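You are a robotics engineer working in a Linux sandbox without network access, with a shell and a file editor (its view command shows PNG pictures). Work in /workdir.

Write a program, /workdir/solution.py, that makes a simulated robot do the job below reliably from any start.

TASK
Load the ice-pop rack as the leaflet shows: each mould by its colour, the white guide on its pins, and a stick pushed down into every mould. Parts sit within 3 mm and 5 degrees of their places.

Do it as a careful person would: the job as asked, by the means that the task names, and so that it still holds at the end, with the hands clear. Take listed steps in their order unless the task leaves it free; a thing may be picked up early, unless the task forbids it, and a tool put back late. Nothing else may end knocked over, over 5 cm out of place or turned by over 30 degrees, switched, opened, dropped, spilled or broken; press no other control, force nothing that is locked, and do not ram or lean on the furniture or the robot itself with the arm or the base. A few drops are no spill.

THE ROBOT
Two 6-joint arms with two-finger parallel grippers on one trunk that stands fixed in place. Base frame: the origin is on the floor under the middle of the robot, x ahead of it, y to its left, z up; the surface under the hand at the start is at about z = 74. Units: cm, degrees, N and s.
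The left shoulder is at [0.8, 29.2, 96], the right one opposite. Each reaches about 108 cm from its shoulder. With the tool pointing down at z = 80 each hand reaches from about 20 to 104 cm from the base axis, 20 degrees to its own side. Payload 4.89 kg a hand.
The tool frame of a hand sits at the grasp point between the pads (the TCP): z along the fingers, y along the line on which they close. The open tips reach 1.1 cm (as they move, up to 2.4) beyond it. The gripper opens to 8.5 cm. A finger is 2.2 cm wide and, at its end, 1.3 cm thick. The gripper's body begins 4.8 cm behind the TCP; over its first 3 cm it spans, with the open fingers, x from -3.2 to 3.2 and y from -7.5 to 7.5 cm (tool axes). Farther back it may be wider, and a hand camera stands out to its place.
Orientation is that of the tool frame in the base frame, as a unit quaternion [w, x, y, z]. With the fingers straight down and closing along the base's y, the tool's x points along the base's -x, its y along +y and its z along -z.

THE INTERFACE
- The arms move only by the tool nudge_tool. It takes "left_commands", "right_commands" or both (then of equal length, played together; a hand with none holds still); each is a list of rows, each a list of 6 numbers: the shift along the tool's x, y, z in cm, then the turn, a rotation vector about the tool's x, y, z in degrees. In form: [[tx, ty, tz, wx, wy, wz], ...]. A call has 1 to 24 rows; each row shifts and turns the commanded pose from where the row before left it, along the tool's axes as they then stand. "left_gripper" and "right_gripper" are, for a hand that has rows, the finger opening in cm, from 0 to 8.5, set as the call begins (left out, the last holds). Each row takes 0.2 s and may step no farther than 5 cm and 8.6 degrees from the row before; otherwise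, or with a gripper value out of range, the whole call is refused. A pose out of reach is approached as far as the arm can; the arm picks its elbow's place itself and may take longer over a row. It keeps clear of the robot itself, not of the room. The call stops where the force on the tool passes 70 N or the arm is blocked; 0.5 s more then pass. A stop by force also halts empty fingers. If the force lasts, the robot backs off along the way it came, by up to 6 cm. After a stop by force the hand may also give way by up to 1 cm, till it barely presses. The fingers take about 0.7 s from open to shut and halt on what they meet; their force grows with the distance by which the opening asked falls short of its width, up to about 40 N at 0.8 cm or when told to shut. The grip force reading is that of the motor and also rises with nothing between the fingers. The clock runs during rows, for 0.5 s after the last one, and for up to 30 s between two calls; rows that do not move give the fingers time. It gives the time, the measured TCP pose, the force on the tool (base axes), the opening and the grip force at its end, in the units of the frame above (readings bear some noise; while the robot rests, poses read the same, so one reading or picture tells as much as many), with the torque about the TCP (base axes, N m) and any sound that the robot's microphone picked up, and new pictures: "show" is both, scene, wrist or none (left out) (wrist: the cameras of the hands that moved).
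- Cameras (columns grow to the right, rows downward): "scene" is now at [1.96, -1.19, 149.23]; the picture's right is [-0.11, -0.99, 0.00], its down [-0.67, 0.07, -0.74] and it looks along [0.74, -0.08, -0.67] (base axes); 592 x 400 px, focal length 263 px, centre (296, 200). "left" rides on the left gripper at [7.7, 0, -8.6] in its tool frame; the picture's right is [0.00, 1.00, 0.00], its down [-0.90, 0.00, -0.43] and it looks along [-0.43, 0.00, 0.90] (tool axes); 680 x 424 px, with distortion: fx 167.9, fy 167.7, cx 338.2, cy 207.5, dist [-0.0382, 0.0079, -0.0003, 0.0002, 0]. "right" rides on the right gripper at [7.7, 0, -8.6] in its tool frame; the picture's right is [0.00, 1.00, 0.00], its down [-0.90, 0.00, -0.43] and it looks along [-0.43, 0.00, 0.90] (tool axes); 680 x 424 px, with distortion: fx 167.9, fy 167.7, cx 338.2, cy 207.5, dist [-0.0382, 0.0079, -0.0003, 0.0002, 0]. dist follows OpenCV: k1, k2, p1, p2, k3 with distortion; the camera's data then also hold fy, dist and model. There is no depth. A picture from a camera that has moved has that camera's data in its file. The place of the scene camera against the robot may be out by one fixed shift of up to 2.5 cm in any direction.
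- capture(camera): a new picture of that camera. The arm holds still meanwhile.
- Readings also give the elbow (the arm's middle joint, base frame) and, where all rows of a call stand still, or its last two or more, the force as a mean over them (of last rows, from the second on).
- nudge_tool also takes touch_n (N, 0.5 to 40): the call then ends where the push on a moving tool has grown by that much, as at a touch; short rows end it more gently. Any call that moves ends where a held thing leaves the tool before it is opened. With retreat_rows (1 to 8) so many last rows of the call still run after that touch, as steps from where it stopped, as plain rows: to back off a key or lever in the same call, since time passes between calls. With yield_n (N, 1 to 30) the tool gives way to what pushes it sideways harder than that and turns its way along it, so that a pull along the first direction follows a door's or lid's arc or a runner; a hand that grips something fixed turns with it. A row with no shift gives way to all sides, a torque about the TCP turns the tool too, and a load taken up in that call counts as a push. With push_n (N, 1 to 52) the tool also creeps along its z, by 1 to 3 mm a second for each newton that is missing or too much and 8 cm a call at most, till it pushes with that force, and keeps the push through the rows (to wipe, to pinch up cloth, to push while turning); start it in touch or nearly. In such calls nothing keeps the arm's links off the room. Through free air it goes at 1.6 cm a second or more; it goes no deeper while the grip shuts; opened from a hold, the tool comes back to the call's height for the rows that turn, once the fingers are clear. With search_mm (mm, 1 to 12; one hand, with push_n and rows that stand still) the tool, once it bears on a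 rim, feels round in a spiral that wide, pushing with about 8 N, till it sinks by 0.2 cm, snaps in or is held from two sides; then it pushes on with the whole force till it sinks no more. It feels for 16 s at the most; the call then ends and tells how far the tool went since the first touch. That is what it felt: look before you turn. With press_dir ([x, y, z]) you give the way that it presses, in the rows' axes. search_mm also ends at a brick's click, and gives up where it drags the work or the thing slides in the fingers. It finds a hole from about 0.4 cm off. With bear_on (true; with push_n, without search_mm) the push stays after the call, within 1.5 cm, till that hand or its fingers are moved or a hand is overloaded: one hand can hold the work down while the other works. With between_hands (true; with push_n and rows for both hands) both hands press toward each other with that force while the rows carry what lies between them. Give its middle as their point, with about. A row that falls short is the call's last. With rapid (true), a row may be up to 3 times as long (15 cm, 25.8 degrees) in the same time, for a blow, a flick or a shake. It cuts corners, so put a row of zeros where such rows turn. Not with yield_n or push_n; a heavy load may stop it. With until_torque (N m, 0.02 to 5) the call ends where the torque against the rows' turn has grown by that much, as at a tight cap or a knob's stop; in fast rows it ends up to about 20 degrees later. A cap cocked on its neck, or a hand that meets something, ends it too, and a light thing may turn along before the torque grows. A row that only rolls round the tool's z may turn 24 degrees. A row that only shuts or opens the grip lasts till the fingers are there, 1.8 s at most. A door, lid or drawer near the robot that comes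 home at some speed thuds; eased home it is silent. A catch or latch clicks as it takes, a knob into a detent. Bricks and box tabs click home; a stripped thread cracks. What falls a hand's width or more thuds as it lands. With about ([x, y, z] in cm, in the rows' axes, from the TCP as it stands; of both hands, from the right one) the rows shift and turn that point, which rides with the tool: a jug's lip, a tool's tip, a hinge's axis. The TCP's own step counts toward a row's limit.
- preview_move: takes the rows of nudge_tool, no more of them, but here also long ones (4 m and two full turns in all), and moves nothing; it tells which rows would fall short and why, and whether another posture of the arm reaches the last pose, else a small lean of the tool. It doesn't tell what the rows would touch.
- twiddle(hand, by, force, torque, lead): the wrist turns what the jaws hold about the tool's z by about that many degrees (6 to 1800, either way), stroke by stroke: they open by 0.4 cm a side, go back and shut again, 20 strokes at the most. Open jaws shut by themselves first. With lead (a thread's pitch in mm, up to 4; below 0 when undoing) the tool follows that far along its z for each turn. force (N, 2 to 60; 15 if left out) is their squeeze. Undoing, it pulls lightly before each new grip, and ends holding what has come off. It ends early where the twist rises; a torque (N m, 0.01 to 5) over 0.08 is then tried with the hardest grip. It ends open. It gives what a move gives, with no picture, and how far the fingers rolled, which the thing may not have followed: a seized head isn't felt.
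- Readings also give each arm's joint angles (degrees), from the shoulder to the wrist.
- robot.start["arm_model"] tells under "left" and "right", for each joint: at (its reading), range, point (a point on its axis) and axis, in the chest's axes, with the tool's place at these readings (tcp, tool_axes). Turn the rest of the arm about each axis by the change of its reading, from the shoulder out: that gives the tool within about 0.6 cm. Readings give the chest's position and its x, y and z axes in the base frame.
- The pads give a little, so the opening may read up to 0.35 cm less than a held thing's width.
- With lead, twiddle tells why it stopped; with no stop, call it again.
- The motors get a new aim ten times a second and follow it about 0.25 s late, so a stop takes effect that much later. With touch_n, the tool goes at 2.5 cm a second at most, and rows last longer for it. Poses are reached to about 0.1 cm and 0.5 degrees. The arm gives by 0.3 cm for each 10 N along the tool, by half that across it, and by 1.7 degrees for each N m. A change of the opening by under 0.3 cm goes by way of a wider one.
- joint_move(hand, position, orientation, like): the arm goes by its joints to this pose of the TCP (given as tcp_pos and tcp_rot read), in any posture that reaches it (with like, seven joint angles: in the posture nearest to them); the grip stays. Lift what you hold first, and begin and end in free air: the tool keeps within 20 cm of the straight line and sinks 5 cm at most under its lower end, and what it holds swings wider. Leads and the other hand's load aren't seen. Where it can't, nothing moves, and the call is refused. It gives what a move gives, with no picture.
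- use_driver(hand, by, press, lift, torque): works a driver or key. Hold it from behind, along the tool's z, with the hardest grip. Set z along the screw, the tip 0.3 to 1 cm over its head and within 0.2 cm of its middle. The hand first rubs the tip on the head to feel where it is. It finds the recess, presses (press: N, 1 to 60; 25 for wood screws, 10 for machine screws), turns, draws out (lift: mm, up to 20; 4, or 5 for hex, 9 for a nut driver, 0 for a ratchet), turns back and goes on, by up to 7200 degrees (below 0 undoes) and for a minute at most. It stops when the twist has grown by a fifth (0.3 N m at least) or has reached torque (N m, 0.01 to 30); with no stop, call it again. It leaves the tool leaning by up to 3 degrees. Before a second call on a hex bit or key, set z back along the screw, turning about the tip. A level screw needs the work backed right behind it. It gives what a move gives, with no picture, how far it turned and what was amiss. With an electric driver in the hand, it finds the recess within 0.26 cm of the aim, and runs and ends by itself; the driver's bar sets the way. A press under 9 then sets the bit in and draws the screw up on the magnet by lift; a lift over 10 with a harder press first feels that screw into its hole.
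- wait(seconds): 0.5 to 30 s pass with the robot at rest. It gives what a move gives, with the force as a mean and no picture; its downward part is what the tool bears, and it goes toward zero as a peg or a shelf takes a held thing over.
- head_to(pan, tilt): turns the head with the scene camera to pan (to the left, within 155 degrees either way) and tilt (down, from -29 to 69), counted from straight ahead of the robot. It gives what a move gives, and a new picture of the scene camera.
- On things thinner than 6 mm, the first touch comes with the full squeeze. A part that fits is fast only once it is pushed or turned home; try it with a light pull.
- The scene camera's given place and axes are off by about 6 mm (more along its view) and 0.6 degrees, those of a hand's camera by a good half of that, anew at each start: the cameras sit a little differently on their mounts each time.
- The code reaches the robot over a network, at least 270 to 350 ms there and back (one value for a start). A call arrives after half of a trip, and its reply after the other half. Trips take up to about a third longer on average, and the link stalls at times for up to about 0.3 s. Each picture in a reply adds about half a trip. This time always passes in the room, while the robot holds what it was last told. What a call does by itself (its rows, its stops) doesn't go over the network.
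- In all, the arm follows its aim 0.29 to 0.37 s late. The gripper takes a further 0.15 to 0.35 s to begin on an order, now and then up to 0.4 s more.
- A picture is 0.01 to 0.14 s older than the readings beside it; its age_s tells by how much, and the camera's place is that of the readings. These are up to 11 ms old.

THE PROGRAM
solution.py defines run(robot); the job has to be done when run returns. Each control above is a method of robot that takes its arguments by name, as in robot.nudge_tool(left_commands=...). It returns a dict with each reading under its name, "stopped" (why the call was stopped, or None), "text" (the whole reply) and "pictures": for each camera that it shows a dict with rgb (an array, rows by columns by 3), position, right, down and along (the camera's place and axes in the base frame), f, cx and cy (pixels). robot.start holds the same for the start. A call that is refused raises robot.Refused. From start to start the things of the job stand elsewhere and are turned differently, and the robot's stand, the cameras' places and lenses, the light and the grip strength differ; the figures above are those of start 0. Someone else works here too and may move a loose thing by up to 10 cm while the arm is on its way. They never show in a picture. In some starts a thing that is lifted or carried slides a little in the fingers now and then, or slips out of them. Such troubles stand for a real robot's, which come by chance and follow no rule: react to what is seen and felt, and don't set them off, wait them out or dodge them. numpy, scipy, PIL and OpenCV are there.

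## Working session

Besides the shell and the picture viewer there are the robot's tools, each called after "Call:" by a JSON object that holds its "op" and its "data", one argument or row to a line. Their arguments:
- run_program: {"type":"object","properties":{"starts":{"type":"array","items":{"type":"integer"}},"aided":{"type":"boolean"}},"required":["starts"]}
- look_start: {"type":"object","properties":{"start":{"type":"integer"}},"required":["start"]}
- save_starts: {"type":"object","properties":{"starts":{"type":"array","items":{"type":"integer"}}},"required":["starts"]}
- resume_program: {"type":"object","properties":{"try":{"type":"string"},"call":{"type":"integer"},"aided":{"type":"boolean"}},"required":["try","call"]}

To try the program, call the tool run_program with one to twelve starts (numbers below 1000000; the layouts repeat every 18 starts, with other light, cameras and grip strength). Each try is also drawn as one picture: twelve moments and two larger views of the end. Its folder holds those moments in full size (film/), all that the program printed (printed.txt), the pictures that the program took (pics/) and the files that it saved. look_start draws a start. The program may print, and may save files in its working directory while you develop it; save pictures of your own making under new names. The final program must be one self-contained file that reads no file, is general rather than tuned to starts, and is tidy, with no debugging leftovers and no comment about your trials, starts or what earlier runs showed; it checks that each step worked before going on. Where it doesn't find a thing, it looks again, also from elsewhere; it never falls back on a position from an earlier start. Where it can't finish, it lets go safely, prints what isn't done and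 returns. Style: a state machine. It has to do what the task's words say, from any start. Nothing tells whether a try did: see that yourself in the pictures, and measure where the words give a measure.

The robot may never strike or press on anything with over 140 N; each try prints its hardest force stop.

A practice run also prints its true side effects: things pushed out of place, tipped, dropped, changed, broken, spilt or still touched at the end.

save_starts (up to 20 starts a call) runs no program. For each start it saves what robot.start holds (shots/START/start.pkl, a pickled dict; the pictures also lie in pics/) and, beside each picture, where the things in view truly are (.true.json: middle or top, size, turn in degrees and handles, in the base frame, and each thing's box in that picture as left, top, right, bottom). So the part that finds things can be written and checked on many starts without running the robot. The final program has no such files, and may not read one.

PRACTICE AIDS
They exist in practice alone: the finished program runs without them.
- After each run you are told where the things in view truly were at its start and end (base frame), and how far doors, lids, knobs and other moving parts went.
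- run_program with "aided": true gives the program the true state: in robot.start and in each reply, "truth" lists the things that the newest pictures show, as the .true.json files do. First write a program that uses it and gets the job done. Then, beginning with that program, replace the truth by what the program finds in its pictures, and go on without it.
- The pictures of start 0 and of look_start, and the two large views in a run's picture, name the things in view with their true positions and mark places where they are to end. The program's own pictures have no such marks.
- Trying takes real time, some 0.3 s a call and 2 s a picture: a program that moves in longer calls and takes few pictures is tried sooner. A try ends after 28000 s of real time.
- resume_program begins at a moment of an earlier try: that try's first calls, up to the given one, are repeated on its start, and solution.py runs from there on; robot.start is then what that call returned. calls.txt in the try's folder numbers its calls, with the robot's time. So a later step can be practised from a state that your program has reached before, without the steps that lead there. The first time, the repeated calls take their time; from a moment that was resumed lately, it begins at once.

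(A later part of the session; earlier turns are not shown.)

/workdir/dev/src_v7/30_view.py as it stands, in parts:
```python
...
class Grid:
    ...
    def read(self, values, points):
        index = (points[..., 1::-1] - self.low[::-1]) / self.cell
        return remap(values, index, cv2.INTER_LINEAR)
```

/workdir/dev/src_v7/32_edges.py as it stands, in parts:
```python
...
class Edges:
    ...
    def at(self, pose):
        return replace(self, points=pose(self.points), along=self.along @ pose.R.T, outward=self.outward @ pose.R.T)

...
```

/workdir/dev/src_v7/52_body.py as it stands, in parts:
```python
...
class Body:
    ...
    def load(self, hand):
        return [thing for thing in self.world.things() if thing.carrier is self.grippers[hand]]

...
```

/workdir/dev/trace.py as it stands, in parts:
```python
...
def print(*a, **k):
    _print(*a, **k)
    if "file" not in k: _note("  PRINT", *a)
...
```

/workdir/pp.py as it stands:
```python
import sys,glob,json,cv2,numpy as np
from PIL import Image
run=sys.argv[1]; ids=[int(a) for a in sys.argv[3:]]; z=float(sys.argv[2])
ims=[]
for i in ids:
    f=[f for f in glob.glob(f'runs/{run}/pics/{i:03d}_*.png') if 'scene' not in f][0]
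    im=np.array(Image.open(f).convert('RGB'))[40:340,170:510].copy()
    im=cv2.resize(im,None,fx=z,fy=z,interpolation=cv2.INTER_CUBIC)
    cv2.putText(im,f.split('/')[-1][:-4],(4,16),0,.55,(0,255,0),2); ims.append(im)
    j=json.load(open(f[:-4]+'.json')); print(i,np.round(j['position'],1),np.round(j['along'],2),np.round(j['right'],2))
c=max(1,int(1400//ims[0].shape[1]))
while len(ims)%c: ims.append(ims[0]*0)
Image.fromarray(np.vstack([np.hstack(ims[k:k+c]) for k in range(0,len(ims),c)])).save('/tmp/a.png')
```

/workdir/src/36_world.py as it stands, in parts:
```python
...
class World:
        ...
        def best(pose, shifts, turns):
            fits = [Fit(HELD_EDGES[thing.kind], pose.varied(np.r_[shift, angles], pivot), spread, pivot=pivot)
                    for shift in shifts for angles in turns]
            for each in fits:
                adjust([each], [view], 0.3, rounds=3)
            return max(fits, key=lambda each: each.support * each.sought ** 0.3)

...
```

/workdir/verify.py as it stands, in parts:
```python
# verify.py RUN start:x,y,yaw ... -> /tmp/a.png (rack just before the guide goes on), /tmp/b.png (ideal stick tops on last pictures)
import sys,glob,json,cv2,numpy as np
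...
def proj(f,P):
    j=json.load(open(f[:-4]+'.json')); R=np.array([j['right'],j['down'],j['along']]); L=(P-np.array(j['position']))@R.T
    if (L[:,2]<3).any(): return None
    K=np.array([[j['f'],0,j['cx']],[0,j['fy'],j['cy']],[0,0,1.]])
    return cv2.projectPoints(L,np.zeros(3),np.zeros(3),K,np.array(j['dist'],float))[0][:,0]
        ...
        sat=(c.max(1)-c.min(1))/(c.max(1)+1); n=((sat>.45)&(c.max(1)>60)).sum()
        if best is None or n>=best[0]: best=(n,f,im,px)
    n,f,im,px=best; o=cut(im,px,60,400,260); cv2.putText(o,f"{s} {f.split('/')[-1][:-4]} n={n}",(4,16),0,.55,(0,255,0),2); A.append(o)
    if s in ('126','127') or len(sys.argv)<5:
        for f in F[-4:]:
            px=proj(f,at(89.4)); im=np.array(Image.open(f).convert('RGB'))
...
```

Call:
{"op": "run_program", "data": {
  "starts": [136,137,138,139,140,141,142,143,144,145,146,147]
}}

```text
start 136: the program ran to its end; ended at 1158 s after 365 calls; force stops 0; side effects: none; picture: runs/029_start136/film.png
truly, at the start (base frame, cm): ice-pop rack middle [81.4, -27.6, 79.9], turned -91.0 degrees; mamey mould middle [89.2, -2.1, 79.2], turned -90.0 degrees; mamey mould middle [73.4, -1.5, 78.7], turned -148.0 degrees; lime mould middle [99.5, -11.0, 78.7], turned -93.0 degrees; lime mould middle [81.2, 8.3, 79.2], turned -90.0 degrees; hibiscus mould middle [89.2, 3.1, 79.2], turned -90.0 degrees; hibiscus mould middle [81.2, -7.3, 79.2], turned -90.0 degrees; pineapple mould middle [88.1, 17.1, 78.7], turned 4.0 degrees; pineapple mould middle [81.2, -2.1, 79.2], turned -90.0 degrees; slotted stick guide middle [104.0, -28.6, 75.7], turned -93.0 degrees; ice-pop stick middle [88.7, -47.0, 80.4], turned -111.0 degrees; ice-pop stick middle [93.2, -49.0, 80.4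], turned -111.0 degrees; ice-pop stick middle [87.4, -50.4, 80.4], turned -111.0 degrees; ice-pop stick middle [92.0, -52.4, 80.4], turned -111.0 degrees; ice-pop stick middle [86.1, -53.8, 80.4], turned -111.0 degrees; ice-pop stick middle [90.7, -55.8, 80.4], turned -111.0 degrees
truly, at the end (base frame, cm): ice-pop rack middle [81.5, -27.6, 79.9], turned -91.0 degrees; mamey mould middle [78.2, -19.3, 79.4], turned -91.0 degrees; mamey mould middle [85.0, -19.4, 79.4], turned 89.0 degrees; lime mould middle [78.1, -24.9, 79.4], turned -90.0 degrees; lime mould middle [85.0, -25.0, 79.4], turned -91.0 degrees; hibiscus mould middle [78.0, -30.3, 79.4], turned -91.0 degrees; hibiscus mould middle [84.9, -30.4, 79.4], turned -91.0 degrees; pineapple mould middle [78.0, -35.8, 79.4], turned -91.0 degrees; pineapple mould middle [84.9, -36.0, 79.4], turned -91.0 degrees; slotted stick guide middle [81.4, -27.6, 85.9], turned -91.0 degrees; ice-pop stick middle [77.9, -35.8, 83.7], turned -90.0 degrees; ice-pop stick middle [84.9, -19.4, 83.7], turned -91.0 degrees; ice-pop stick middle [84.9, -24.9, 83.7], turned -90.0 degrees; ice-pop stick middle [84.8, -30.4, 83.7], turned -90.0 degrees; ice-pop stick middle [84.8, -36.0, 83.7], turned -90.0 degrees; ice-pop stick middle [77.9, -30.3, 83.7], turned -90.0 degrees
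The stick left the fingers.
The rack is loaded.

start 137: the program ran to its end; ended at 965 s after 326 calls; force stops 0; side effects: none; picture: runs/029_start137/film.png
truly, at the start (base frame, cm): ice-pop rack middle [77.4, -28.8, 79.9], turned -90.0 degrees; mamey mould middle [85.6, -3.3, 79.2], turned -92.0 degrees; mamey mould middle [69.1, -1.1, 78.7], turned 113.0 degrees; lime mould middle [85.4, -8.5, 79.2], turned -92.0 degrees; lime mould middle [69.9, 14.3, 78.7], turned 140.0 degrees; hibiscus mould middle [85.8, 1.9, 79.2], turned -92.0 degrees; hibiscus mould middle [68.7, -8.3, 78.7], turned 139.0 degrees; pineapple mould middle [79.3, 14.7, 78.7], turned -109.0 degrees; pineapple mould middle [77.6, -3.0, 79.2], turned -92.0 degrees; slotted stick guide middle [94.4, -26.2, 75.7], turned -90.0 degrees; ice-pop stick middle [91.6, -44.3, 80.4], turned -99.0 degrees; ice-pop stick middle [91.0, -47.8, 80.4], turned -99.0 degrees; ice-pop stick middle [95.9, -48.9, 80.4], turned -99.0 degrees; ice-pop stick middle [90.4, -51.4, 80.4], turned -99.0 degrees; ice-pop stick middle [95.3, -52.4, 80.4], turned -99.0 degrees; ice-pop stick middle [89.8, -54.9, 80.4], turned -99.0 degrees
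truly, at the end (base frame, cm): ice-pop rack middle [77.4, -28.8, 79.9], turned -90.0 degrees; mamey mould middle [74.2, -20.7, 79.4], turned -90.0 degrees; mamey mould middle [80.9, -20.5, 79.4], turned 90.0 degrees; lime mould middle [74.1, -26.0, 79.4], turned -90.0 degrees; lime mould middle [80.9, -26.0, 79.4], turned 90.0 degrees; hibiscus mould middle [74.1, -31.6, 79.4], turned -90.0 degrees; hibiscus mould middle [80.8, -31.7, 79.4], turned -90.0 degrees; pineapple mould middle [74.0, -37.1, 79.4], turned -90.0 degrees; pineapple mould middle [80.9, -37.1, 79.4], turned -90.0 degrees; slotted stick guide middle [77.5, -28.8, 85.9], turned -90.0 degrees
The rack is loaded.

start 138: the program ran to its end; ended at 1009 s after 329 calls; force stops 0; side effects: none; picture: runs/029_start138/film.png
truly, at the start (base frame, cm): ice-pop rack middle [67.5, -26.2, 79.9], turned -89.0 degrees; mamey mould middle [74.2, -2.1, 79.2], turned -90.0 degrees; mamey mould middle [57.1, 1.7, 78.7], turned 19.0 degrees; lime mould middle [74.2, -7.3, 79.2], turned -90.0 degrees; lime mould middle [57.6, 9.6, 78.7], turned 123.0 degrees; hibiscus mould middle [74.2, 3.1, 79.2], turned -90.0 degrees; hibiscus mould middle [57.6, -7.4, 78.7], turned -70.0 degrees; pineapple mould middle [80.0, 16.2, 78.7], turned 17.0 degrees; pineapple mould middle [66.2, -2.1, 79.2], turned -90.0 degrees; slotted stick guide middle [85.0, -27.0, 75.7], turned -90.0 degrees; ice-pop stick middle [61.3, -48.0, 80.4], turned -100.0 degrees; ice-pop stick middle [66.2, -49.2, 80.4], turned -100.0 degrees; ice-pop stick middle [60.7, -51.6, 80.4], turned -100.0 degrees; ice-pop stick middle [65.6, -52.7, 80.4], turned -100.0 degrees; ice-pop stick middle [60.0, -55.1, 80.4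], turned -100.0 degrees; ice-pop stick middle [64.9, -56.3, 80.4], turned -100.0 degrees
truly, at the end (base frame, cm): ice-pop rack middle [67.5, -26.2, 79.9], turned -89.0 degrees; mamey mould middle [64.0, -17.9, 79.4], turned -89.0 degrees; lime mould middle [64.0, -23.5, 79.4], turned 91.0 degrees; hibiscus mould middle [64.1, -29.0, 79.4], turned -89.0 degrees; pineapple mould middle [64.2, -34.4, 79.4], turned 94.0 degrees; slotted stick guide middle [67.5, -26.1, 85.9], turned -89.0 degrees; ice-pop stick middle [64.0, -23.4, 83.7], turned -89.0 degrees; ice-pop stick middle [64.1, -28.9, 83.7], turned -89.0 degrees; ice-pop stick middle [64.2, -34.4, 83.7], turned -89.0 degrees; ice-pop stick middle [70.6, -17.8, 83.7], turned -89.0 degrees; ice-pop stick middle [70.7, -23.3, 83.7], turned -89.0 degrees; ice-pop stick middle [71.0, -28.9, 83.7], turned -89.0 degrees; ice-pop stick middle [71.1, -34.3, 83.7], turned -88.0 degrees; ice-pop stick middle [63.9, -17.9, 83.7], turned -89.0 degrees; cross handle middle [61.7, 45.0, 74.9], turned -90.0 degrees; star nozzle middle [65.2, 59.0, 76.8], turned -90.0 degrees
The rack is loaded.

start 139: the program ran to its end; ended at 1096 s after 348 calls; force stops 0; side effects: none; picture: runs/029_start139/film.png
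truly, at the start (base frame, cm): ice-pop rack middle [66.3, -21.1, 79.9], turned -96.0 degrees; mamey mould middle [76.1, 2.7, 79.2], turned -91.0 degrees; mamey mould middle [68.2, 8.0, 79.2], turned -91.0 degrees; lime mould middle [76.0, -2.5, 79.2], turned -91.0 degrees; lime mould middle [63.5, 24.8, 78.7], turned -117.0 degrees; hibiscus mould middle [76.2, 7.9, 79.2], turned -91.0 degrees; hibiscus mould middle [57.8, -2.6, 78.7], turned -80.0 degrees; pineapple mould middle [84.1, 19.7, 78.7], turned 95.0 degrees; pineapple mould middle [68.1, 2.8, 79.2], turned -91.0 degrees; slotted stick guide middle [86.8, -26.4, 75.7], turned -95.0 degrees; ice-pop stick middle [62.9, -45.4, 80.4], turned -73.0 degrees; ice-pop stick middle [67.8, -44.2, 80.4], turned -73.0 degrees; ice-pop stick middle [64.0, -48.9, 80.4], turned -73.0 degrees; ice-pop stick middle [68.9, -47.6, 80.4], turned -73.0 degrees; ice-pop stick middle [65.1, -52.3, 80.4], turned -73.0 degrees; ice-pop stick middle [69.9, -51.0, 80.4], turned -73.0 degrees
truly, at the end (base frame, cm): ice-pop rack middle [66.3, -21.1, 79.9], turned -96.0 degrees; mamey mould middle [63.8, -12.5, 79.4], turned -96.0 degrees; lime mould middle [63.3, -18.0, 79.4], turned -95.0 degrees; hibiscus mould middle [62.6, -23.4, 79.4], turned -96.0 degrees; pineapple mould middle [62.1, -28.9, 79.4], turned 84.0 degrees; slotted stick guide middle [66.3, -21.1, 85.9], turned -96.0 degrees; ice-pop stick middle [70.4, -13.1, 83.7], turned 84.0 degrees; ice-pop stick middle [69.9, -18.6, 83.7], turned 84.0 degrees; ice-pop stick middle [69.4, -24.1, 83.7], turned 84.0 degrees; ice-pop stick middle [68.8, -29.5, 83.7], turned 84.0 degrees; ice-pop stick middle [62.5, -23.4, 83.7], turned 85.0 degrees; ice-pop stick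 middle [62.0, -28.9, 83.7], turned 85.0 degrees; ice-pop stick middle [63.7, -12.6, 83.7], turned 84.0 degrees; ice-pop stick middle [63.2, -18.0, 83.7], turned -96.0 degrees; cross handle middle [61.7, 50.0, 74.9], turned -90.0 degrees; guide cap middle [64.2, 36.0, 75.4], turned -90.0 degrees
The rack is loaded.

start 140: the program ran to its end; ended at 1123 s after 354 calls; force stops 0; side effects: none; picture: runs/029_start140/film.png
truly, at the start (base frame, cm): ice-pop rack middle [86.4, -17.5, 79.9], turned -94.0 degrees; mamey mould middle [95.4, 6.6, 79.2], turned -94.0 degrees; mamey mould middle [87.8, 12.4, 79.2], turned -94.0 degrees; lime mould middle [95.0, 1.5, 79.2], turned -94.0 degrees; lime mould middle [78.2, 17.8, 78.7], turned -102.0 degrees; hibiscus mould middle [95.7, 11.8, 79.2], turned -94.0 degrees; hibiscus mould middle [87.0, 2.1, 79.2], turned -94.0 degrees; pineapple mould middle [86.4, 27.1, 78.7], turned -116.0 degrees; pineapple mould middle [78.0, 11.7, 78.7], turned -134.0 degrees; slotted stick guide middle [105.0, -18.1, 75.7], turned -87.0 degrees; ice-pop stick middle [82.8, -41.9, 80.4], turned -53.0 degrees; ice-pop stick middle [86.9, -39.1, 80.4], turned -53.0 degrees; ice-pop stick middle [84.9, -44.8, 80.4], turned -53.0 degrees; ice-pop stick middle [89.1, -42.0, 80.4], turned -53.0 degrees; ice-pop stick middle [87.1, -47.6, 80.4], turned -53.0 degrees; ice-pop stick middle [91.2, -44.8, 80.4], turned -53.0 degrees
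truly, at the end (base frame, cm): ice-pop rack middle [86.4, -17.5, 79.9], turned -94.0 degrees; mamey mould middle [90.4, -9.4, 79.4], turned -94.0 degrees; mamey mould middle [83.5, -9.1, 79.4], turned -94.0 degrees; lime mould middle [83.1, -14.5, 79.4], turned -94.0 degrees; lime mould middle [90.0, -15.1, 79.4], turned -94.0 degrees; hibiscus mould middle [82.8, -20.0, 79.4], turned -94.0 degrees; hibiscus mould middle [89.5, -20.5, 79.4], turned -95.0 degrees; pineapple mould middle [82.4, -25.5, 79.4], turned -94.0 degrees; pineapple mould middle [89.2, -26.0, 79.4], turned -94.0 degrees; slotted stick guide middle [86.4, -17.5, 85.9], turned -94.0 degrees; ice-pop stick middle [90.0, -15.0, 83.7], turned 87.0 degrees; ice-pop stick middle [89.6, -20.5, 83.7], turned 86.0 degrees; ice-pop stick middle [90.3, -9.4, 83.7], turned 86.0 degrees; ice-pop stick middle [89.2, -26.0, 83.7], turned 86.0 degrees; ice-pop stick middle [83.2, -14.4, 83.7], turned 86.0 degrees; ice-pop stick middle [82.4, -25.4, 83.7], turned 86.0 degrees
The pineapple mould stopped 0.7 cm above its place.
The rack is loaded.

start 141: the program ran to its end; ended at 1230 s after 416 calls; force stops 0; side effects: none; picture: runs/029_start141/film.png
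truly, at the start (base frame, cm): ice-pop rack middle [73.0, -13.6, 79.9], turned -93.0 degrees; mamey mould middle [83.7, 10.4, 79.2], turned -97.0 degrees; mamey mould middle [62.8, 19.2, 78.7], turned 167.0 degrees; lime mould middle [83.0, 5.2, 79.2], turned -97.0 degrees; lime mould middle [68.1, 33.1, 78.7], turned -43.0 degrees; hibiscus mould middle [84.3, 15.6, 79.2], turned -97.0 degrees; hibiscus mould middle [75.1, 6.2, 79.2], turned -97.0 degrees; pineapple mould middle [76.5, 34.7, 78.7], turned -124.0 degrees; pineapple mould middle [66.7, 8.8, 78.7], turned -29.0 degrees; slotted stick guide middle [91.4, -15.4, 75.7], turned 84.0 degrees; ice-pop stick middle [63.9, -35.5, 80.4], turned -82.0 degrees; ice-pop stick middle [68.9, -35.0, 80.4], turned -82.0 degrees; ice-pop stick middle [64.4, -39.1, 80.4], turned -82.0 degrees; ice-pop stick middle [69.4, -38.6, 80.4], turned -82.0 degrees; ice-pop stick middle [64.9, -42.7, 80.4], turned -82.0 degrees; ice-pop stick middle [69.9, -42.2, 80.4], turned -82.0 degrees
truly, at the end (base frame, cm): ice-pop rack middle [73.0, -13.7, 79.9], turned -93.0 degrees; mamey mould middle [70.0, -5.2, 79.4], turned 87.0 degrees; lime mould middle [69.7, -10.7, 79.4], turned -93.0 degrees; hibiscus mould middle [69.4, -16.2, 79.4], turned -93.0 degrees; pineapple mould middle [69.2, -21.7, 79.4], turned 87.0 degrees; slotted stick guide middle [73.0, -13.6, 85.9], turned 87.0 degrees; ice-pop stick middle [76.3, -16.5, 83.7], turned -93.0 degrees; ice-pop stick middle [75.9, -22.0, 83.7], turned -93.0 degrees; ice-pop stick middle [76.8, -5.6, 83.7], turned 87.0 degrees; ice-pop stick middle [76.6, -11.0, 83.7], turned -93.0 degrees; ice-pop stick middle [69.4, -16.2, 83.7], turned 87.0 degrees; ice-pop stick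 middle [69.1, -21.7, 83.7], turned 87.0 degrees; ice-pop stick middle [70.0, -5.1, 83.7], turned 87.0 degrees; ice-pop stick middle [69.8, -10.7, 83.7], turned -93.0 degrees; guide cap middle [69.2, 46.0, 75.4], turned -90.0 degrees; cross handle middle [66.7, 60.0, 74.9], turned -90.0 degrees
The mamey mould stopped 5.3 cm above its place.
The lime mould stopped 5.2 cm above its place.
The pineapple mould left the fingers.
The stick stopped 6.6 cm above its place.
The stick stopped 6.8 cm above its place.
The rack is loaded.

start 142: the program ran to its end; ended at 1112 s after 352 calls; force stops 0; side effects: none; picture: runs/029_start142/film.png
truly, at the start (base frame, cm): ice-pop rack middle [76.5, -12.2, 79.9], turned -88.0 degrees; mamey mould middle [84.9, 12.4, 79.2], turned -90.0 degrees; mamey mould middle [77.0, 17.6, 79.2], turned -90.0 degrees; lime mould middle [84.9, 7.2, 79.2], turned -90.0 degrees; lime mould middle [80.1, 31.4, 78.7], turned -139.0 degrees; hibiscus mould middle [85.0, 17.6, 79.2], turned -90.0 degrees; hibiscus mould middle [68.3, 8.2, 78.7], turned -161.0 degrees; pineapple mould middle [94.8, 20.5, 78.7], turned -12.0 degrees; pineapple mould middle [69.0, 15.0, 78.7], turned 89.0 degrees; slotted stick guide middle [95.0, -12.0, 75.7], turned -90.0 degrees; ice-pop stick middle [79.7, -29.4, 80.4], turned -89.0 degrees; ice-pop stick middle [84.7, -29.6, 80.4], turned -89.0 degrees; ice-pop stick middle [79.8, -33.0, 80.4], turned -89.0 degrees; ice-pop stick middle [84.8, -33.2, 80.4], turned -89.0 degrees; ice-pop stick middle [79.9, -36.6, 80.4], turned -89.0 degrees; ice-pop stick middle [84.9, -36.8, 80.4], turned -89.0 degrees
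truly, at the end (base frame, cm): ice-pop rack middle [76.5, -12.2, 79.9], turned -88.0 degrees; mamey mould middle [72.8, -4.1, 79.4], turned -87.0 degrees; lime mould middle [72.9, -9.7, 79.5], turned 92.0 degrees; hibiscus mould middle [73.2, -15.1, 79.4], turned -88.0 degrees; pineapple mould middle [73.5, -20.5, 79.4], turned 96.0 degrees; slotted stick guide middle [76.5, -12.1, 85.9], turned -88.0 degrees; ice-pop stick middle [79.6, -3.7, 83.7], turned -87.0 degrees; ice-pop stick middle [79.8, -9.2, 83.7], turned -88.0 degrees; ice-pop stick middle [80.0, -14.8, 83.7], turned -88.0 degrees; ice-pop stick middle [80.2, -20.3, 83.7], turned -88.0 degrees; ice-pop stick middle [73.4, -20.5, 83.7], turned -88.0 degrees; ice-pop stick middle [73.1, -15.0, 83.7], turned -88.0 degrees; ice-pop stick middle [72.8, -4.1, 83.7], turned -88.0 degrees; ice-pop stick middle [72.9, -9.5, 83.7], turned -88.0 degrees
The rack is loaded.

start 143: the program ran to its end; ended at 1063 s after 348 calls; force stops 0; side effects: none; picture: runs/029_start143/film.png
truly, at the start (base frame, cm): ice-pop rack middle [77.3, -12.6, 79.9], turned -95.0 degrees; mamey mould middle [86.9, 12.4, 79.2], turned -89.0 degrees; mamey mould middle [78.8, 17.4, 79.2], turned -89.0 degrees; lime mould middle [87.0, 7.2, 79.2], turned -89.0 degrees; lime mould middle [70.1, 24.3, 78.7], turned -54.0 degrees; hibiscus mould middle [86.8, 17.6, 79.2], turned -89.0 degrees; hibiscus mould middle [68.7, 6.2, 78.7], turned 139.0 degrees; pineapple mould middle [94.6, 31.9, 78.7], turned 130.0 degrees; pineapple mould middle [78.9, 12.2, 79.2], turned -89.0 degrees; slotted stick guide middle [95.0, -13.7, 75.7], turned -92.0 degrees; ice-pop stick middle [77.8, -31.1, 80.4],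 turned -85.0 degrees; ice-pop stick middle [82.8, -30.9, 80.4], turned -85.0 degrees; ice-pop stick middle [78.1, -34.7, 80.4], turned -85.0 degrees; ice-pop stick middle [83.1, -34.4, 80.4], turned -85.0 degrees; ice-pop stick middle [78.4, -38.2, 80.4], turned -85.0 degrees; ice-pop stick middle [83.4, -38.0, 80.4], turned -85.0 degrees
truly, at the end (base frame, cm): ice-pop rack middle [77.3, -12.6, 79.9], turned -95.0 degrees; mamey mould middle [74.6, -4.1, 79.4], turned -94.0 degrees; lime mould middle [74.1, -9.7, 79.4], turned -95.0 degrees; hibiscus mould middle [73.7, -15.1, 79.4], turned -95.0 degrees; pineapple mould middle [73.2, -20.5, 79.4], turned 85.0 degrees; slotted stick guide middle [77.3, -12.6, 85.9], turned 85.0 degrees; ice-pop stick middle [81.3, -4.7, 83.7], turned -95.0 degrees; ice-pop stick middle [80.8, -10.1, 83.7], turned -95.0 degrees; ice-pop stick middle [80.4, -15.6, 83.7], turned -95.0 degrees; ice-pop stick middle [79.9, -21.2, 83.7], turned -95.0 degrees; ice-pop stick middle [73.7, -15.0, 83.7], turned -95.0 degrees; ice-pop stick middle [73.2, -20.5, 83.7], turned -95.0 degrees; ice-pop stick middle [74.5, -4.0, 83.7], turned 85.0 degrees; ice-pop stick middle [74.1, -9.5, 83.7], turned -95.0 degrees
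The lime mould stopped 2.1 cm above its place.
The rack is loaded.

start 144: the program ran to its end; ended at 1122 s after 367 calls; force stops 0; side effects: none; picture: runs/029_start144/film.png
truly, at the start (base frame, cm): ice-pop rack middle [76.8, -21.4, 79.9], turned -88.0 degrees; mamey mould middle [94.5, 9.3, 78.7], turned 17.0 degrees; mamey mould middle [73.7, 8.4, 79.2], turned -90.0 degrees; lime mould middle [99.6, -2.2, 78.7], turned 75.0 degrees; lime mould middle [70.3, 24.2, 78.7], turned -65.0 degrees; hibiscus mould middle [81.7, 8.3, 79.2], turned -90.0 degrees; hibiscus mould middle [73.6, -2.0, 79.2], turned -90.0 degrees; pineapple mould middle [88.1, 15.0, 78.7], turned -105.0 degrees; pineapple mould middle [73.6, 3.2, 79.2], turned -90.0 degrees; slotted stick guide middle [94.6, -20.1, 75.7], turned -90.0 degrees; ice-pop stick middle [75.4, -42.1, 80.4], turned -87.0 degrees; ice-pop stick middle [80.4, -42.0, 80.4], turned -87.0 degrees; ice-pop stick middle [75.6, -45.6, 80.4], turned -87.0 degrees; ice-pop stick middle [80.6, -45.6, 80.4], turned -87.0 degrees; ice-pop stick middle [75.8, -49.2, 80.4], turned -87.0 degrees; ice-pop stick middle [80.8, -49.2, 80.4], turned -87.0 degrees
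truly, at the end (base frame, cm): ice-pop rack middle [76.8, -21.4, 79.9], turned -88.0 degrees; mamey mould middle [73.1, -13.2, 79.4], turned 92.0 degrees; mamey mould middle [80.0, -13.0, 79.4], turned -88.0 degrees; lime mould middle [73.4, -18.7, 79.4], turned 92.0 degrees; lime mould middle [80.1, -18.5, 79.4], turned -88.0 degrees; hibiscus mould middle [73.5, -24.3, 79.4], turned -88.0 degrees; hibiscus mould middle [80.4, -24.1, 79.4], turned -88.0 degrees; pineapple mould middle [73.7, -29.8, 79.4], turned -88.0 degrees; pineapple mould middle [80.7, -29.6, 79.4], turned -88.0 degrees; slotted stick guide middle [76.9, -21.4, 85.9], turned -88.0 degrees; ice-pop stick middle [80.1, -18.5, 83.7], turned -87.0 degrees
The lime mould doesn't stand where it was let go.
The rack is loaded.

start 145: the program ran to its end; ended at 1084 s after 345 calls; force stops 0; side effects: none; picture: runs/029_start145/film.png
truly, at the start (base frame, cm): ice-pop rack middle [75.8, -21.6, 79.9], turned -84.0 degrees; mamey mould middle [84.2, 2.9, 79.2], turned -90.0 degrees; mamey mould middle [69.2, 6.7, 78.7], turned -4.0 degrees; lime mould middle [84.2, -2.3, 79.2], turned -90.0 degrees; lime mould middle [74.5, 19.7, 78.7], turned -36.0 degrees; hibiscus mould middle [84.2, 8.1, 79.2], turned -90.0 degrees; hibiscus mould middle [76.2, -2.3, 79.2], turned -90.0 degrees; pineapple mould middle [84.2, 13.3, 79.2], turned -90.0 degrees; pineapple mould middle [68.3, 0.8, 78.7], turned -90.0 degrees; slotted stick guide middle [97.8, -26.0, 75.7], turned -78.0 degrees; ice-pop stick middle [75.2, -45.8, 80.4], turned -93.0 degrees; ice-pop stick middle [80.1, -46.2, 80.4], turned -93.0 degrees; ice-pop stick middle [75.0, -49.4, 80.4], turned -93.0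 degrees; ice-pop stick middle [80.0, -49.8, 80.4], turned -93.0 degrees; ice-pop stick middle [74.8, -53.0, 80.4], turned -93.0 degrees; ice-pop stick middle [79.8, -53.4, 80.4], turned -93.0 degrees
truly, at the end (base frame, cm): ice-pop rack middle [75.8, -21.6, 79.9], turned -84.0 degrees; mamey mould middle [71.5, -13.8, 79.4], turned -83.0 degrees; mamey mould middle [78.2, -13.0, 79.4], turned -83.0 degrees; lime mould middle [78.9, -18.5, 79.4], turned -83.0 degrees; lime mould middle [72.0, -19.3, 79.4], turned -83.0 degrees; hibiscus mould middle [72.7, -24.7, 79.4], turned -83.0 degrees; hibiscus mould middle [79.5, -24.0, 79.4], turned -83.0 degrees; pineapple mould middle [73.3, -30.2, 79.4], turned -83.0 degrees; pineapple mould middle [80.1, -29.4, 79.4], turned -84.0 degrees; slotted stick guide middle [75.8, -21.6, 85.9], turned -84.0 degrees; ice-pop stick middle [79.4, -23.9, 83.7], turned -83.0 degrees; ice-pop stick middle [80.1, -29.4, 83.7], turned -83.0 degrees; ice-pop stick middle [78.8, -18.4, 83.7], turned -83.0 degrees; ice-pop stick middle [78.2, -12.9, 83.7], turned -83.0 degrees; ice-pop stick middle [73.3, -30.2, 83.7], turned -84.0 degrees; ice-pop stick middle [72.8, -24.7, 83.7], turned 97.0 degrees
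The rack is loaded.

start 146: the program ran to its end; ended at 1048 s after 339 calls; force stops 0; side effects: none; picture: runs/029_start146/film.png
truly, at the start (base frame, cm): ice-pop rack middle [76.4, -18.7, 79.9], turned -91.0 degrees; mamey mould middle [83.5, 7.0, 79.2], turned -95.0 degrees; mamey mould middle [65.9, 13.2, 78.7], turned -29.0 degrees; lime mould middle [83.1, 1.8, 79.2], turned -95.0 degrees; lime mould middle [82.8, 26.3, 78.7], turned 107.0 degrees; hibiscus mould middle [83.9, 12.2, 79.2], turned -95.0 degrees; hibiscus mould middle [75.1, 2.4, 79.2], turned -95.0 degrees; pineapple mould middle [84.3, 17.3, 79.2], turned -95.0 degrees; pineapple mould middle [75.5, 7.6, 79.2], turned -95.0 degrees; slotted stick guide middle [96.8, -25.1, 75.7], turned -93.0 degrees; ice-pop stick middle [78.2, -36.4, 80.4], turned -85.0 degrees; ice-pop stick middle [83.2, -36.2, 80.4], turned -85.0 degrees; ice-pop stick middle [78.5, -40.0, 80.4], turned -85.0 degrees; ice-pop stick middle [83.5, -39.7, 80.4], turned -85.0 degrees; ice-pop stick middle [78.9, -43.5, 80.4], turned -85.0 degrees; ice-pop stick middle [83.9, -43.3, 80.4], turned -85.0 degrees
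truly, at the end (base frame, cm): ice-pop rack middle [76.4, -18.7, 79.9], turned -91.0 degrees; mamey mould middle [73.2, -10.3, 79.4], turned -91.0 degrees; lime mould middle [73.1, -15.9, 79.4], turned 89.0 degrees; hibiscus mould middle [72.8, -21.4, 79.4], turned -91.0 degrees; pineapple mould middle [72.8, -26.9, 79.4], turned -91.0 degrees; slotted stick guide middle [76.4, -18.7, 85.9], turned -91.0 degrees; ice-pop stick middle [79.9, -10.5, 83.7], turned -91.0 degrees; ice-pop stick middle [79.8, -15.9, 83.7], turned -91.0 degrees; ice-pop stick middle [79.7, -21.4, 83.7], turned -91.0 degrees; ice-pop stick middle [79.5, -26.9, 83.7], turned -90.0 degrees; ice-pop stick middle [72.9, -21.3, 83.7], turned -91.0 degrees; ice-pop stick middle [72.7, -26.8, 83.7], turned -91.0 degrees; ice-pop stick middle [73.1, -10.3, 83.7], turned 89.0 degrees; ice-pop stick middle [73.1, -15.8, 83.7], turned -91.0 degrees
The rack is loaded.

start 147: the program ran to its end; ended at 1083 s after 353 calls; force stops 0; side effects: none; picture: runs/029_start147/film.png
truly, at the start (base frame, cm): ice-pop rack middle [82.9, -12.9, 79.9], turned -98.0 degrees; mamey mould middle [89.2, 12.9, 79.2], turned -90.0 degrees; mamey mould middle [71.7, 16.4, 78.7], turned -41.0 degrees; lime mould middle [89.2, 7.7, 79.2], turned -90.0 degrees; lime mould middle [80.8, 33.0, 78.7], turned 170.0 degrees; hibiscus mould middle [89.2, 18.1, 79.2], turned -90.0 degrees; hibiscus mould middle [72.5, 6.5, 78.7], turned -106.0 degrees; pineapple mould middle [89.2, 23.3, 79.2], turned -90.0 degrees; pineapple mould middle [81.2, 12.9, 79.2], turned -90.0 degrees; slotted stick guide middle [102.7, -2.2, 75.7], turned -93.0 degrees; ice-pop stick middle [79.5, -34.5,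 80.4], turned -101.0 degrees; ice-pop stick middle [84.4, -35.6, 80.4], turned -101.0 degrees; ice-pop stick middle [78.8, -38.0, 80.4], turned -101.0 degrees; ice-pop stick middle [83.7, -39.2, 80.4], turned -101.0 degrees; ice-pop stick middle [78.1, -41.5, 80.4], turned -101.0 degrees; ice-pop stick middle [83.0, -42.7, 80.4], turned -101.0 degrees
truly, at the end (base frame, cm): ice-pop rack middle [82.9, -12.9, 79.9], turned -98.0 degrees; mamey mould middle [80.8, -4.3, 79.4], turned -98.0 degrees; lime mould middle [80.1, -9.6, 79.5], turned -98.0 degrees; hibiscus mould middle [79.2, -15.2, 79.4], turned -98.0 degrees; pineapple mould middle [78.4, -20.6, 79.4], turned -98.0 degrees; slotted stick guide middle [82.9, -13.0, 85.9], turned -98.0 degrees; ice-pop stick middle [85.9, -16.1, 83.7], turned -98.0 degrees; ice-pop stick middle [85.0, -21.6, 83.7], turned -98.0 degrees; ice-pop stick middle [86.6, -10.8, 83.7], turned -98.0 degrees; ice-pop stick middle [87.4, -5.3, 83.7], turned -98.0 degrees; ice-pop stick middle [79.1, -15.1, 83.7], turned 81.0 degrees; ice-pop stick middle [78.4, -20.6, 83.7], turned 82.0 degrees; ice-pop stick middle [80.8, -4.4, 83.7], turned 82.0 degrees; ice-pop stick middle [80.0, -9.8, 83.7], turned 82.0 degrees
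The rack is loaded.
```

```bash
cd /workdir; export OMP_NUM_THREADS=1
python3 - <<'PY'
s=open('verify.py').read()
s=s.replace("if s in ('126','127') or len(sys.argv)<5:","if s in ('136','137','140','144','145'):").replace("for f in F[-4:]:","for f in sorted(F[-4:],key=lambda f:-proj(f,at(89.4))[:,1].min())[:2]:")
# choose the last picture in which the middle of the rack is not covered by the white guide
s=s.replace("if best is None or n>=best[0]: best=(n,f,im,px)",
"""q=proj(f,np.c_[np.array([[c+1.2*k,r+1.5*m] for c in (-8.25,-2.75,2.75,8.25) for r in (-3.4,3.4) for k,m in ((0,1),)])@Rz.T+[x,y],np.full(8,84.1)])
        c=im[np.int32(q[:,1]).clip(0,423),np.int32(q[:,0]).clip(0,679)].astype(float); h=cv2.cvtColor(np.float32(c[None]/255),cv2.COLOR_RGB2HSV)[0]
        n=int(((h[:,1]>.25)&(h[:,2]>.2)&(np.abs(h[:,0]-36)>9)).sum())
        if best is None or n>=best[0]: best=(n,f,im,px)""")
open('verify.py','w').write(s)
PY
python3 verify.py 029 136:81.5,-27.6,-91 137:77.4,-28.8,-90 138:67.5,-26.2,-89 139:66.3,-21.1,-96 140:86.4,-17.5,-94 141:73,-13.7,-93 142:76.5,-12.2,-88 143:77.3,-12.6,-95 144:76.8,-21.4,-88 145:75.8,-21.6,-84 146:76.4,-18.7,-91 147:82.9,-12.9,-98
```

```text
(no output)
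```

View /tmp/a.png

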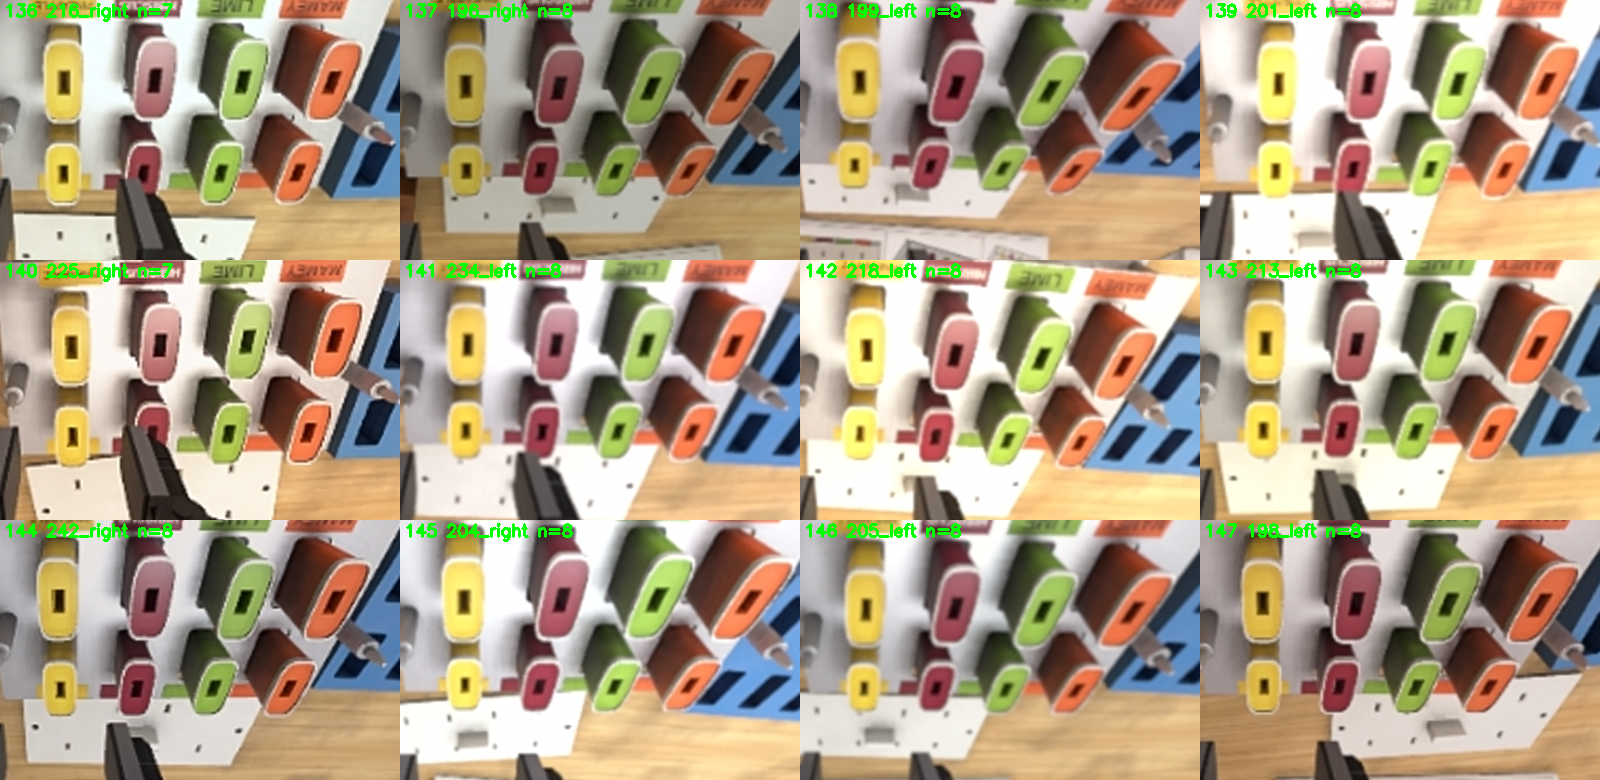

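View /tmp/b.png

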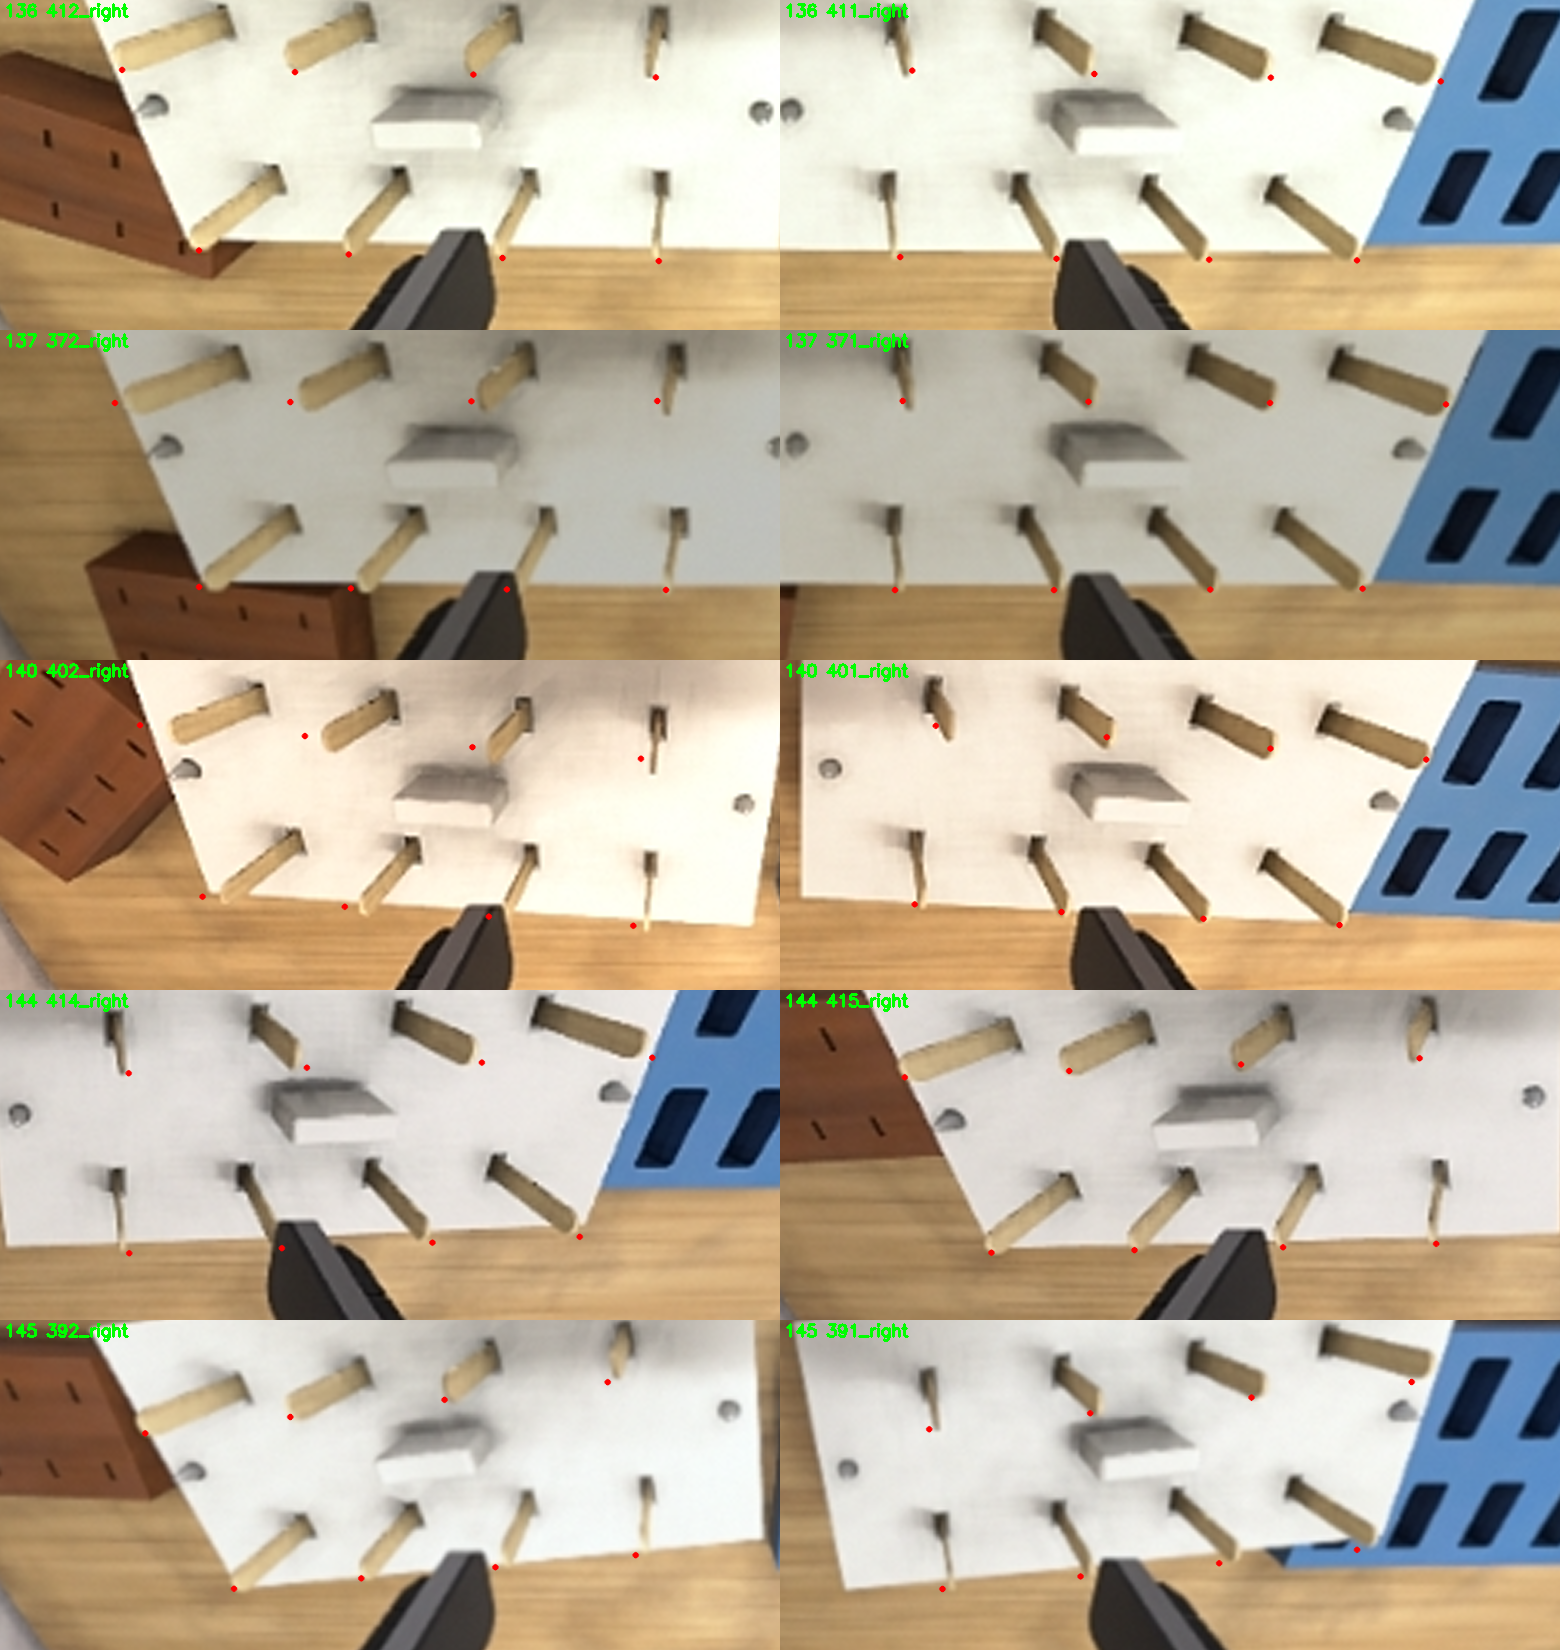

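```bash
cd /workdir; python3 - <<'PY'
import glob,json,numpy as np
for s in ('029_start144','028_start126'):
    F=sorted([f for f in glob.glob(f'runs/{s}/pics/*.png') if 'scene' not in f],key=lambda f:int(f.split('/')[-1].split('_')[0]))
    print(s)
    for f in F:
        i=int(f.split('/')[-1].split('_')[0])
        if 20<i<175:
            j=json.load(open(f[:-4]+'.json')); print(i,f.split('_')[-1][0],np.round(j['position']).astype(int),np.round(j['along'],1),end=' | ')
    print()
PY
```

```text
029_start144
21 l [ 81  10 105] [ 0.1 -0.4 -0.9] | 25 r [ 66   9 105] [ 0.4 -0.  -0.9] | 26 r [66  9 99] [ 0.4  0.  -0.9] | 30 r [66  9 93] [ 0.4  0.  -0.9] | 36 r [ 72 -13 106] [ 0.4  0.  -0.9] | 38 r [ 72 -13  99] [ 0.4  0.  -0.9] | 48 r [ 72 -13 106] [ 0.4  0.  -0.9] | 49 r [ 61  20 103] [ 0.6  0.3 -0.8] | 51 r [61 20 96] [ 0.6  0.3 -0.8] | 55 r [62 20 90] [ 0.6  0.3 -0.8] | 60 r [ 70 -19 103] [ 0.7  0.  -0.8] | 62 r [ 71 -19  97] [ 0.7  0.  -0.8] | 71 r [ 71 -19 103] [ 0.6  0.  -0.8] | 74 l [ 91  20 102] [ 0.2 -0.7 -0.6] | 75 l [91 20 94] [ 0.2 -0.7 -0.6] | 79 l [91 20 88] [ 0.2 -0.7 -0.6] | 84 l [ 62 -14 102] [ 0.8  0.  -0.6] | 86 l [ 62 -14  96] [ 0.8  0.  -0.6] | 94 l [ 62 -14 102] [ 0.8  0.  -0.6] | 95 l [88  1 98] [ 0.9 -0.2 -0.4] | 97 l [88  1 91] [ 0.9 -0.2 -0.4] | 100 l [88  1 85] [ 0.9 -0.2 -0.4] | 105 l [ 62 -19  99] [ 0.9  0.  -0.4] | 107 l [ 61 -19  93] [ 0.9  0.  -0.4] | 115 l [ 61 -19  99] [ 0.9  0.  -0.4] | 116 l [ 62 -15 105] [ 0.4  0.  -0.9] | 119 r [ 80 -22 105] [ 0.4  0.  -0.9] | 120 r [ 69 -31 105] [ 0.4  0.  -0.9] | 121 r [ 73  -6 105] [ 0.4  0.  -0.9] | 122 r [ 66 -19 106] [ 0.4  0.  -0.9] | 123 r [ 66 -19  99] [ 0.4  0.  -0.9] | 127 r [ 66 -19  93] [ 0.4  0.  -0.9] | 131 r [ 66 -19 106] [ 0.4  0.  -0.9] | 134 r [ 66 -19  99] [ 0.4  0.  -0.9] | 142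 r [ 66 -19 106] [ 0.4  0.  -0.9] | 143 r [ 66   3 105] [ 0.4 -0.  -0.9] | 144 r [66  3 99] [ 0.4 -0.  -0.9] | 147 r [66  4 93] [ 0.4 -0.  -0.9] | 152 r [ 73 -30 106] [ 0.4  0.  -0.9] | 154 r [ 73 -30  99] [ 0.4  0.  -0.9] | 162 r [ 73 -30 106] [ 0.4  0.  -0.9] | 163 r [ 66  -2 106] [ 0.4  0.  -0.9] | 164 r [66 -2 99] [ 0.4  0.  -0.9] | 168 r [66 -2 93] [ 0.4  0.  -0.9] | 172 r [ 72 -24 106] [ 0.4  0.  -0.9] | 174 r [ 73 -24  99] [ 0.4  0.  -0.9] | 
028_start126
21 l [ 74   8 103] [ 0.7  0.  -0.8] | 22 l [ 81   9 105] [ 0.1 -0.4 -0.9] | 26 r [ 66   9 105] [ 0.4 -0.  -0.9] | 27 r [66  8 99] [ 0.4 -0.  -0.9] | 31 r [66  9 93] [ 0.4 -0.  -0.9] | 37 r [ 72 -13 106] [ 0.4  0.  -0.9] | 39 r [ 73 -13  99] [ 0.4  0.  -0.9] | 49 r [ 72 -13 106] [ 0.4  0.  -0.9] | 50 r [ 61  20 103] [ 0.6  0.3 -0.8] | 52 r [61 20 96] [ 0.6  0.3 -0.8] | 56 r [62 20 90] [ 0.6  0.3 -0.8] | 61 r [ 70 -19 103] [ 0.6  0.  -0.8] | 63 r [ 71 -19  97] [ 0.6  0.  -0.8] | 72 r [ 71 -19 103] [ 0.6  0.  -0.8] | 75 l [ 91  20 102] [ 0.2 -0.7 -0.6] | 76 l [91 20 94] [ 0.2 -0.7 -0.6] | 80 l [91 20 88] [ 0.2 -0.7 -0.6] | 84 l [ 62 -13 101] [ 0.8  0.  -0.6] | 87 l [ 63 -14  95] [ 0.8  0.1 -0.6] | 93 l [ 62 -10 105] [ 0.4 -0.  -0.9] | 94 l [ 73  -1 105] [ 0.4  0.  -0.9] | 97 r [ 80 -16 104] [ 0.4  0.  -0.9] | 98 r [ 69 -26 105] [ 0.4  0.  -0.9] | 99 r [ 65 -13 105] [ 0.4  0.  -0.9] | 100 r [ 66 -14  99] [ 0.4  0.  -0.9] | 104 r [ 66 -14  93] [ 0.4  0.  -0.9] | 108 r [ 65 -14 105] [ 0.4  0.  -0.9] | 111 r [ 66 -14  99] [ 0.4  0.  -0.9] | 119 r [ 65 -14 106] [ 0.4  0.  -0.9] | 121 l [88  1 99] [ 0.9 -0.2 -0.4] | 123 l [88  1 91] [ 0.9 -0.2 -0.4] | 126 l [88  1 85] [ 0.9 -0.2 -0.4] | 128 l [87  1 95] [ 0.9  0.  -0.3] | 129 l [ 81  11 100] [ 0.8 -0.  -0.6] | 132 r [ 86 -14 100] [ 0.8 -0.  -0.6] | 133 r [ 81  -5 103] [ 0.7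 -0.  -0.8] | 136 l [88  1 99] [ 0.9 -0.2 -0.4] | 137 l [88  1 91] [ 0.9 -0.2 -0.4] | 140 l [88  1 85] [ 0.9 -0.2 -0.4] | 145 l [ 62 -19  98] [ 0.9  0.  -0.4] | 147 l [ 62 -19  92] [ 0.9  0.  -0.4] | 155 l [ 62 -20  99] [ 0.9  0.1 -0.4] | 156 l [ 65 -10 105] [ 0.4 -0.  -0.9] | 159 r [ 77 -10 105] [ 0.4  0.  -0.9] | 160 r [ 78 -28 105] [ 0.4  0.  -0.9] | 161 r [ 65 -28 105] [ 0.4 -0.  -0.9] | 162 r [ 66 -19 106] [ 0.4  0.  -0.9] | 163 r [ 66 -19  99] [ 0.4  0.  -0.9] | 167 r [ 66 -20  93] [ 0.4  0.  -0.9] | 171 r [ 66 -19 105] [ 0.4  0.  -0.9] | 173 r [ 66 -19  99] [ 0.4  0.  -0.9] | 
```

```bash
cd /workdir; python3 pp.py 029_start144 1.0 107 115 116 119 121 122 142 >/dev/null; cp /tmp/a.png /tmp/b.png; python3 pp.py 028_start126 1.0 84 87 93 99 126 128 133 136 147 155 156 162 > /dev/null
```

```text
(no output)
```

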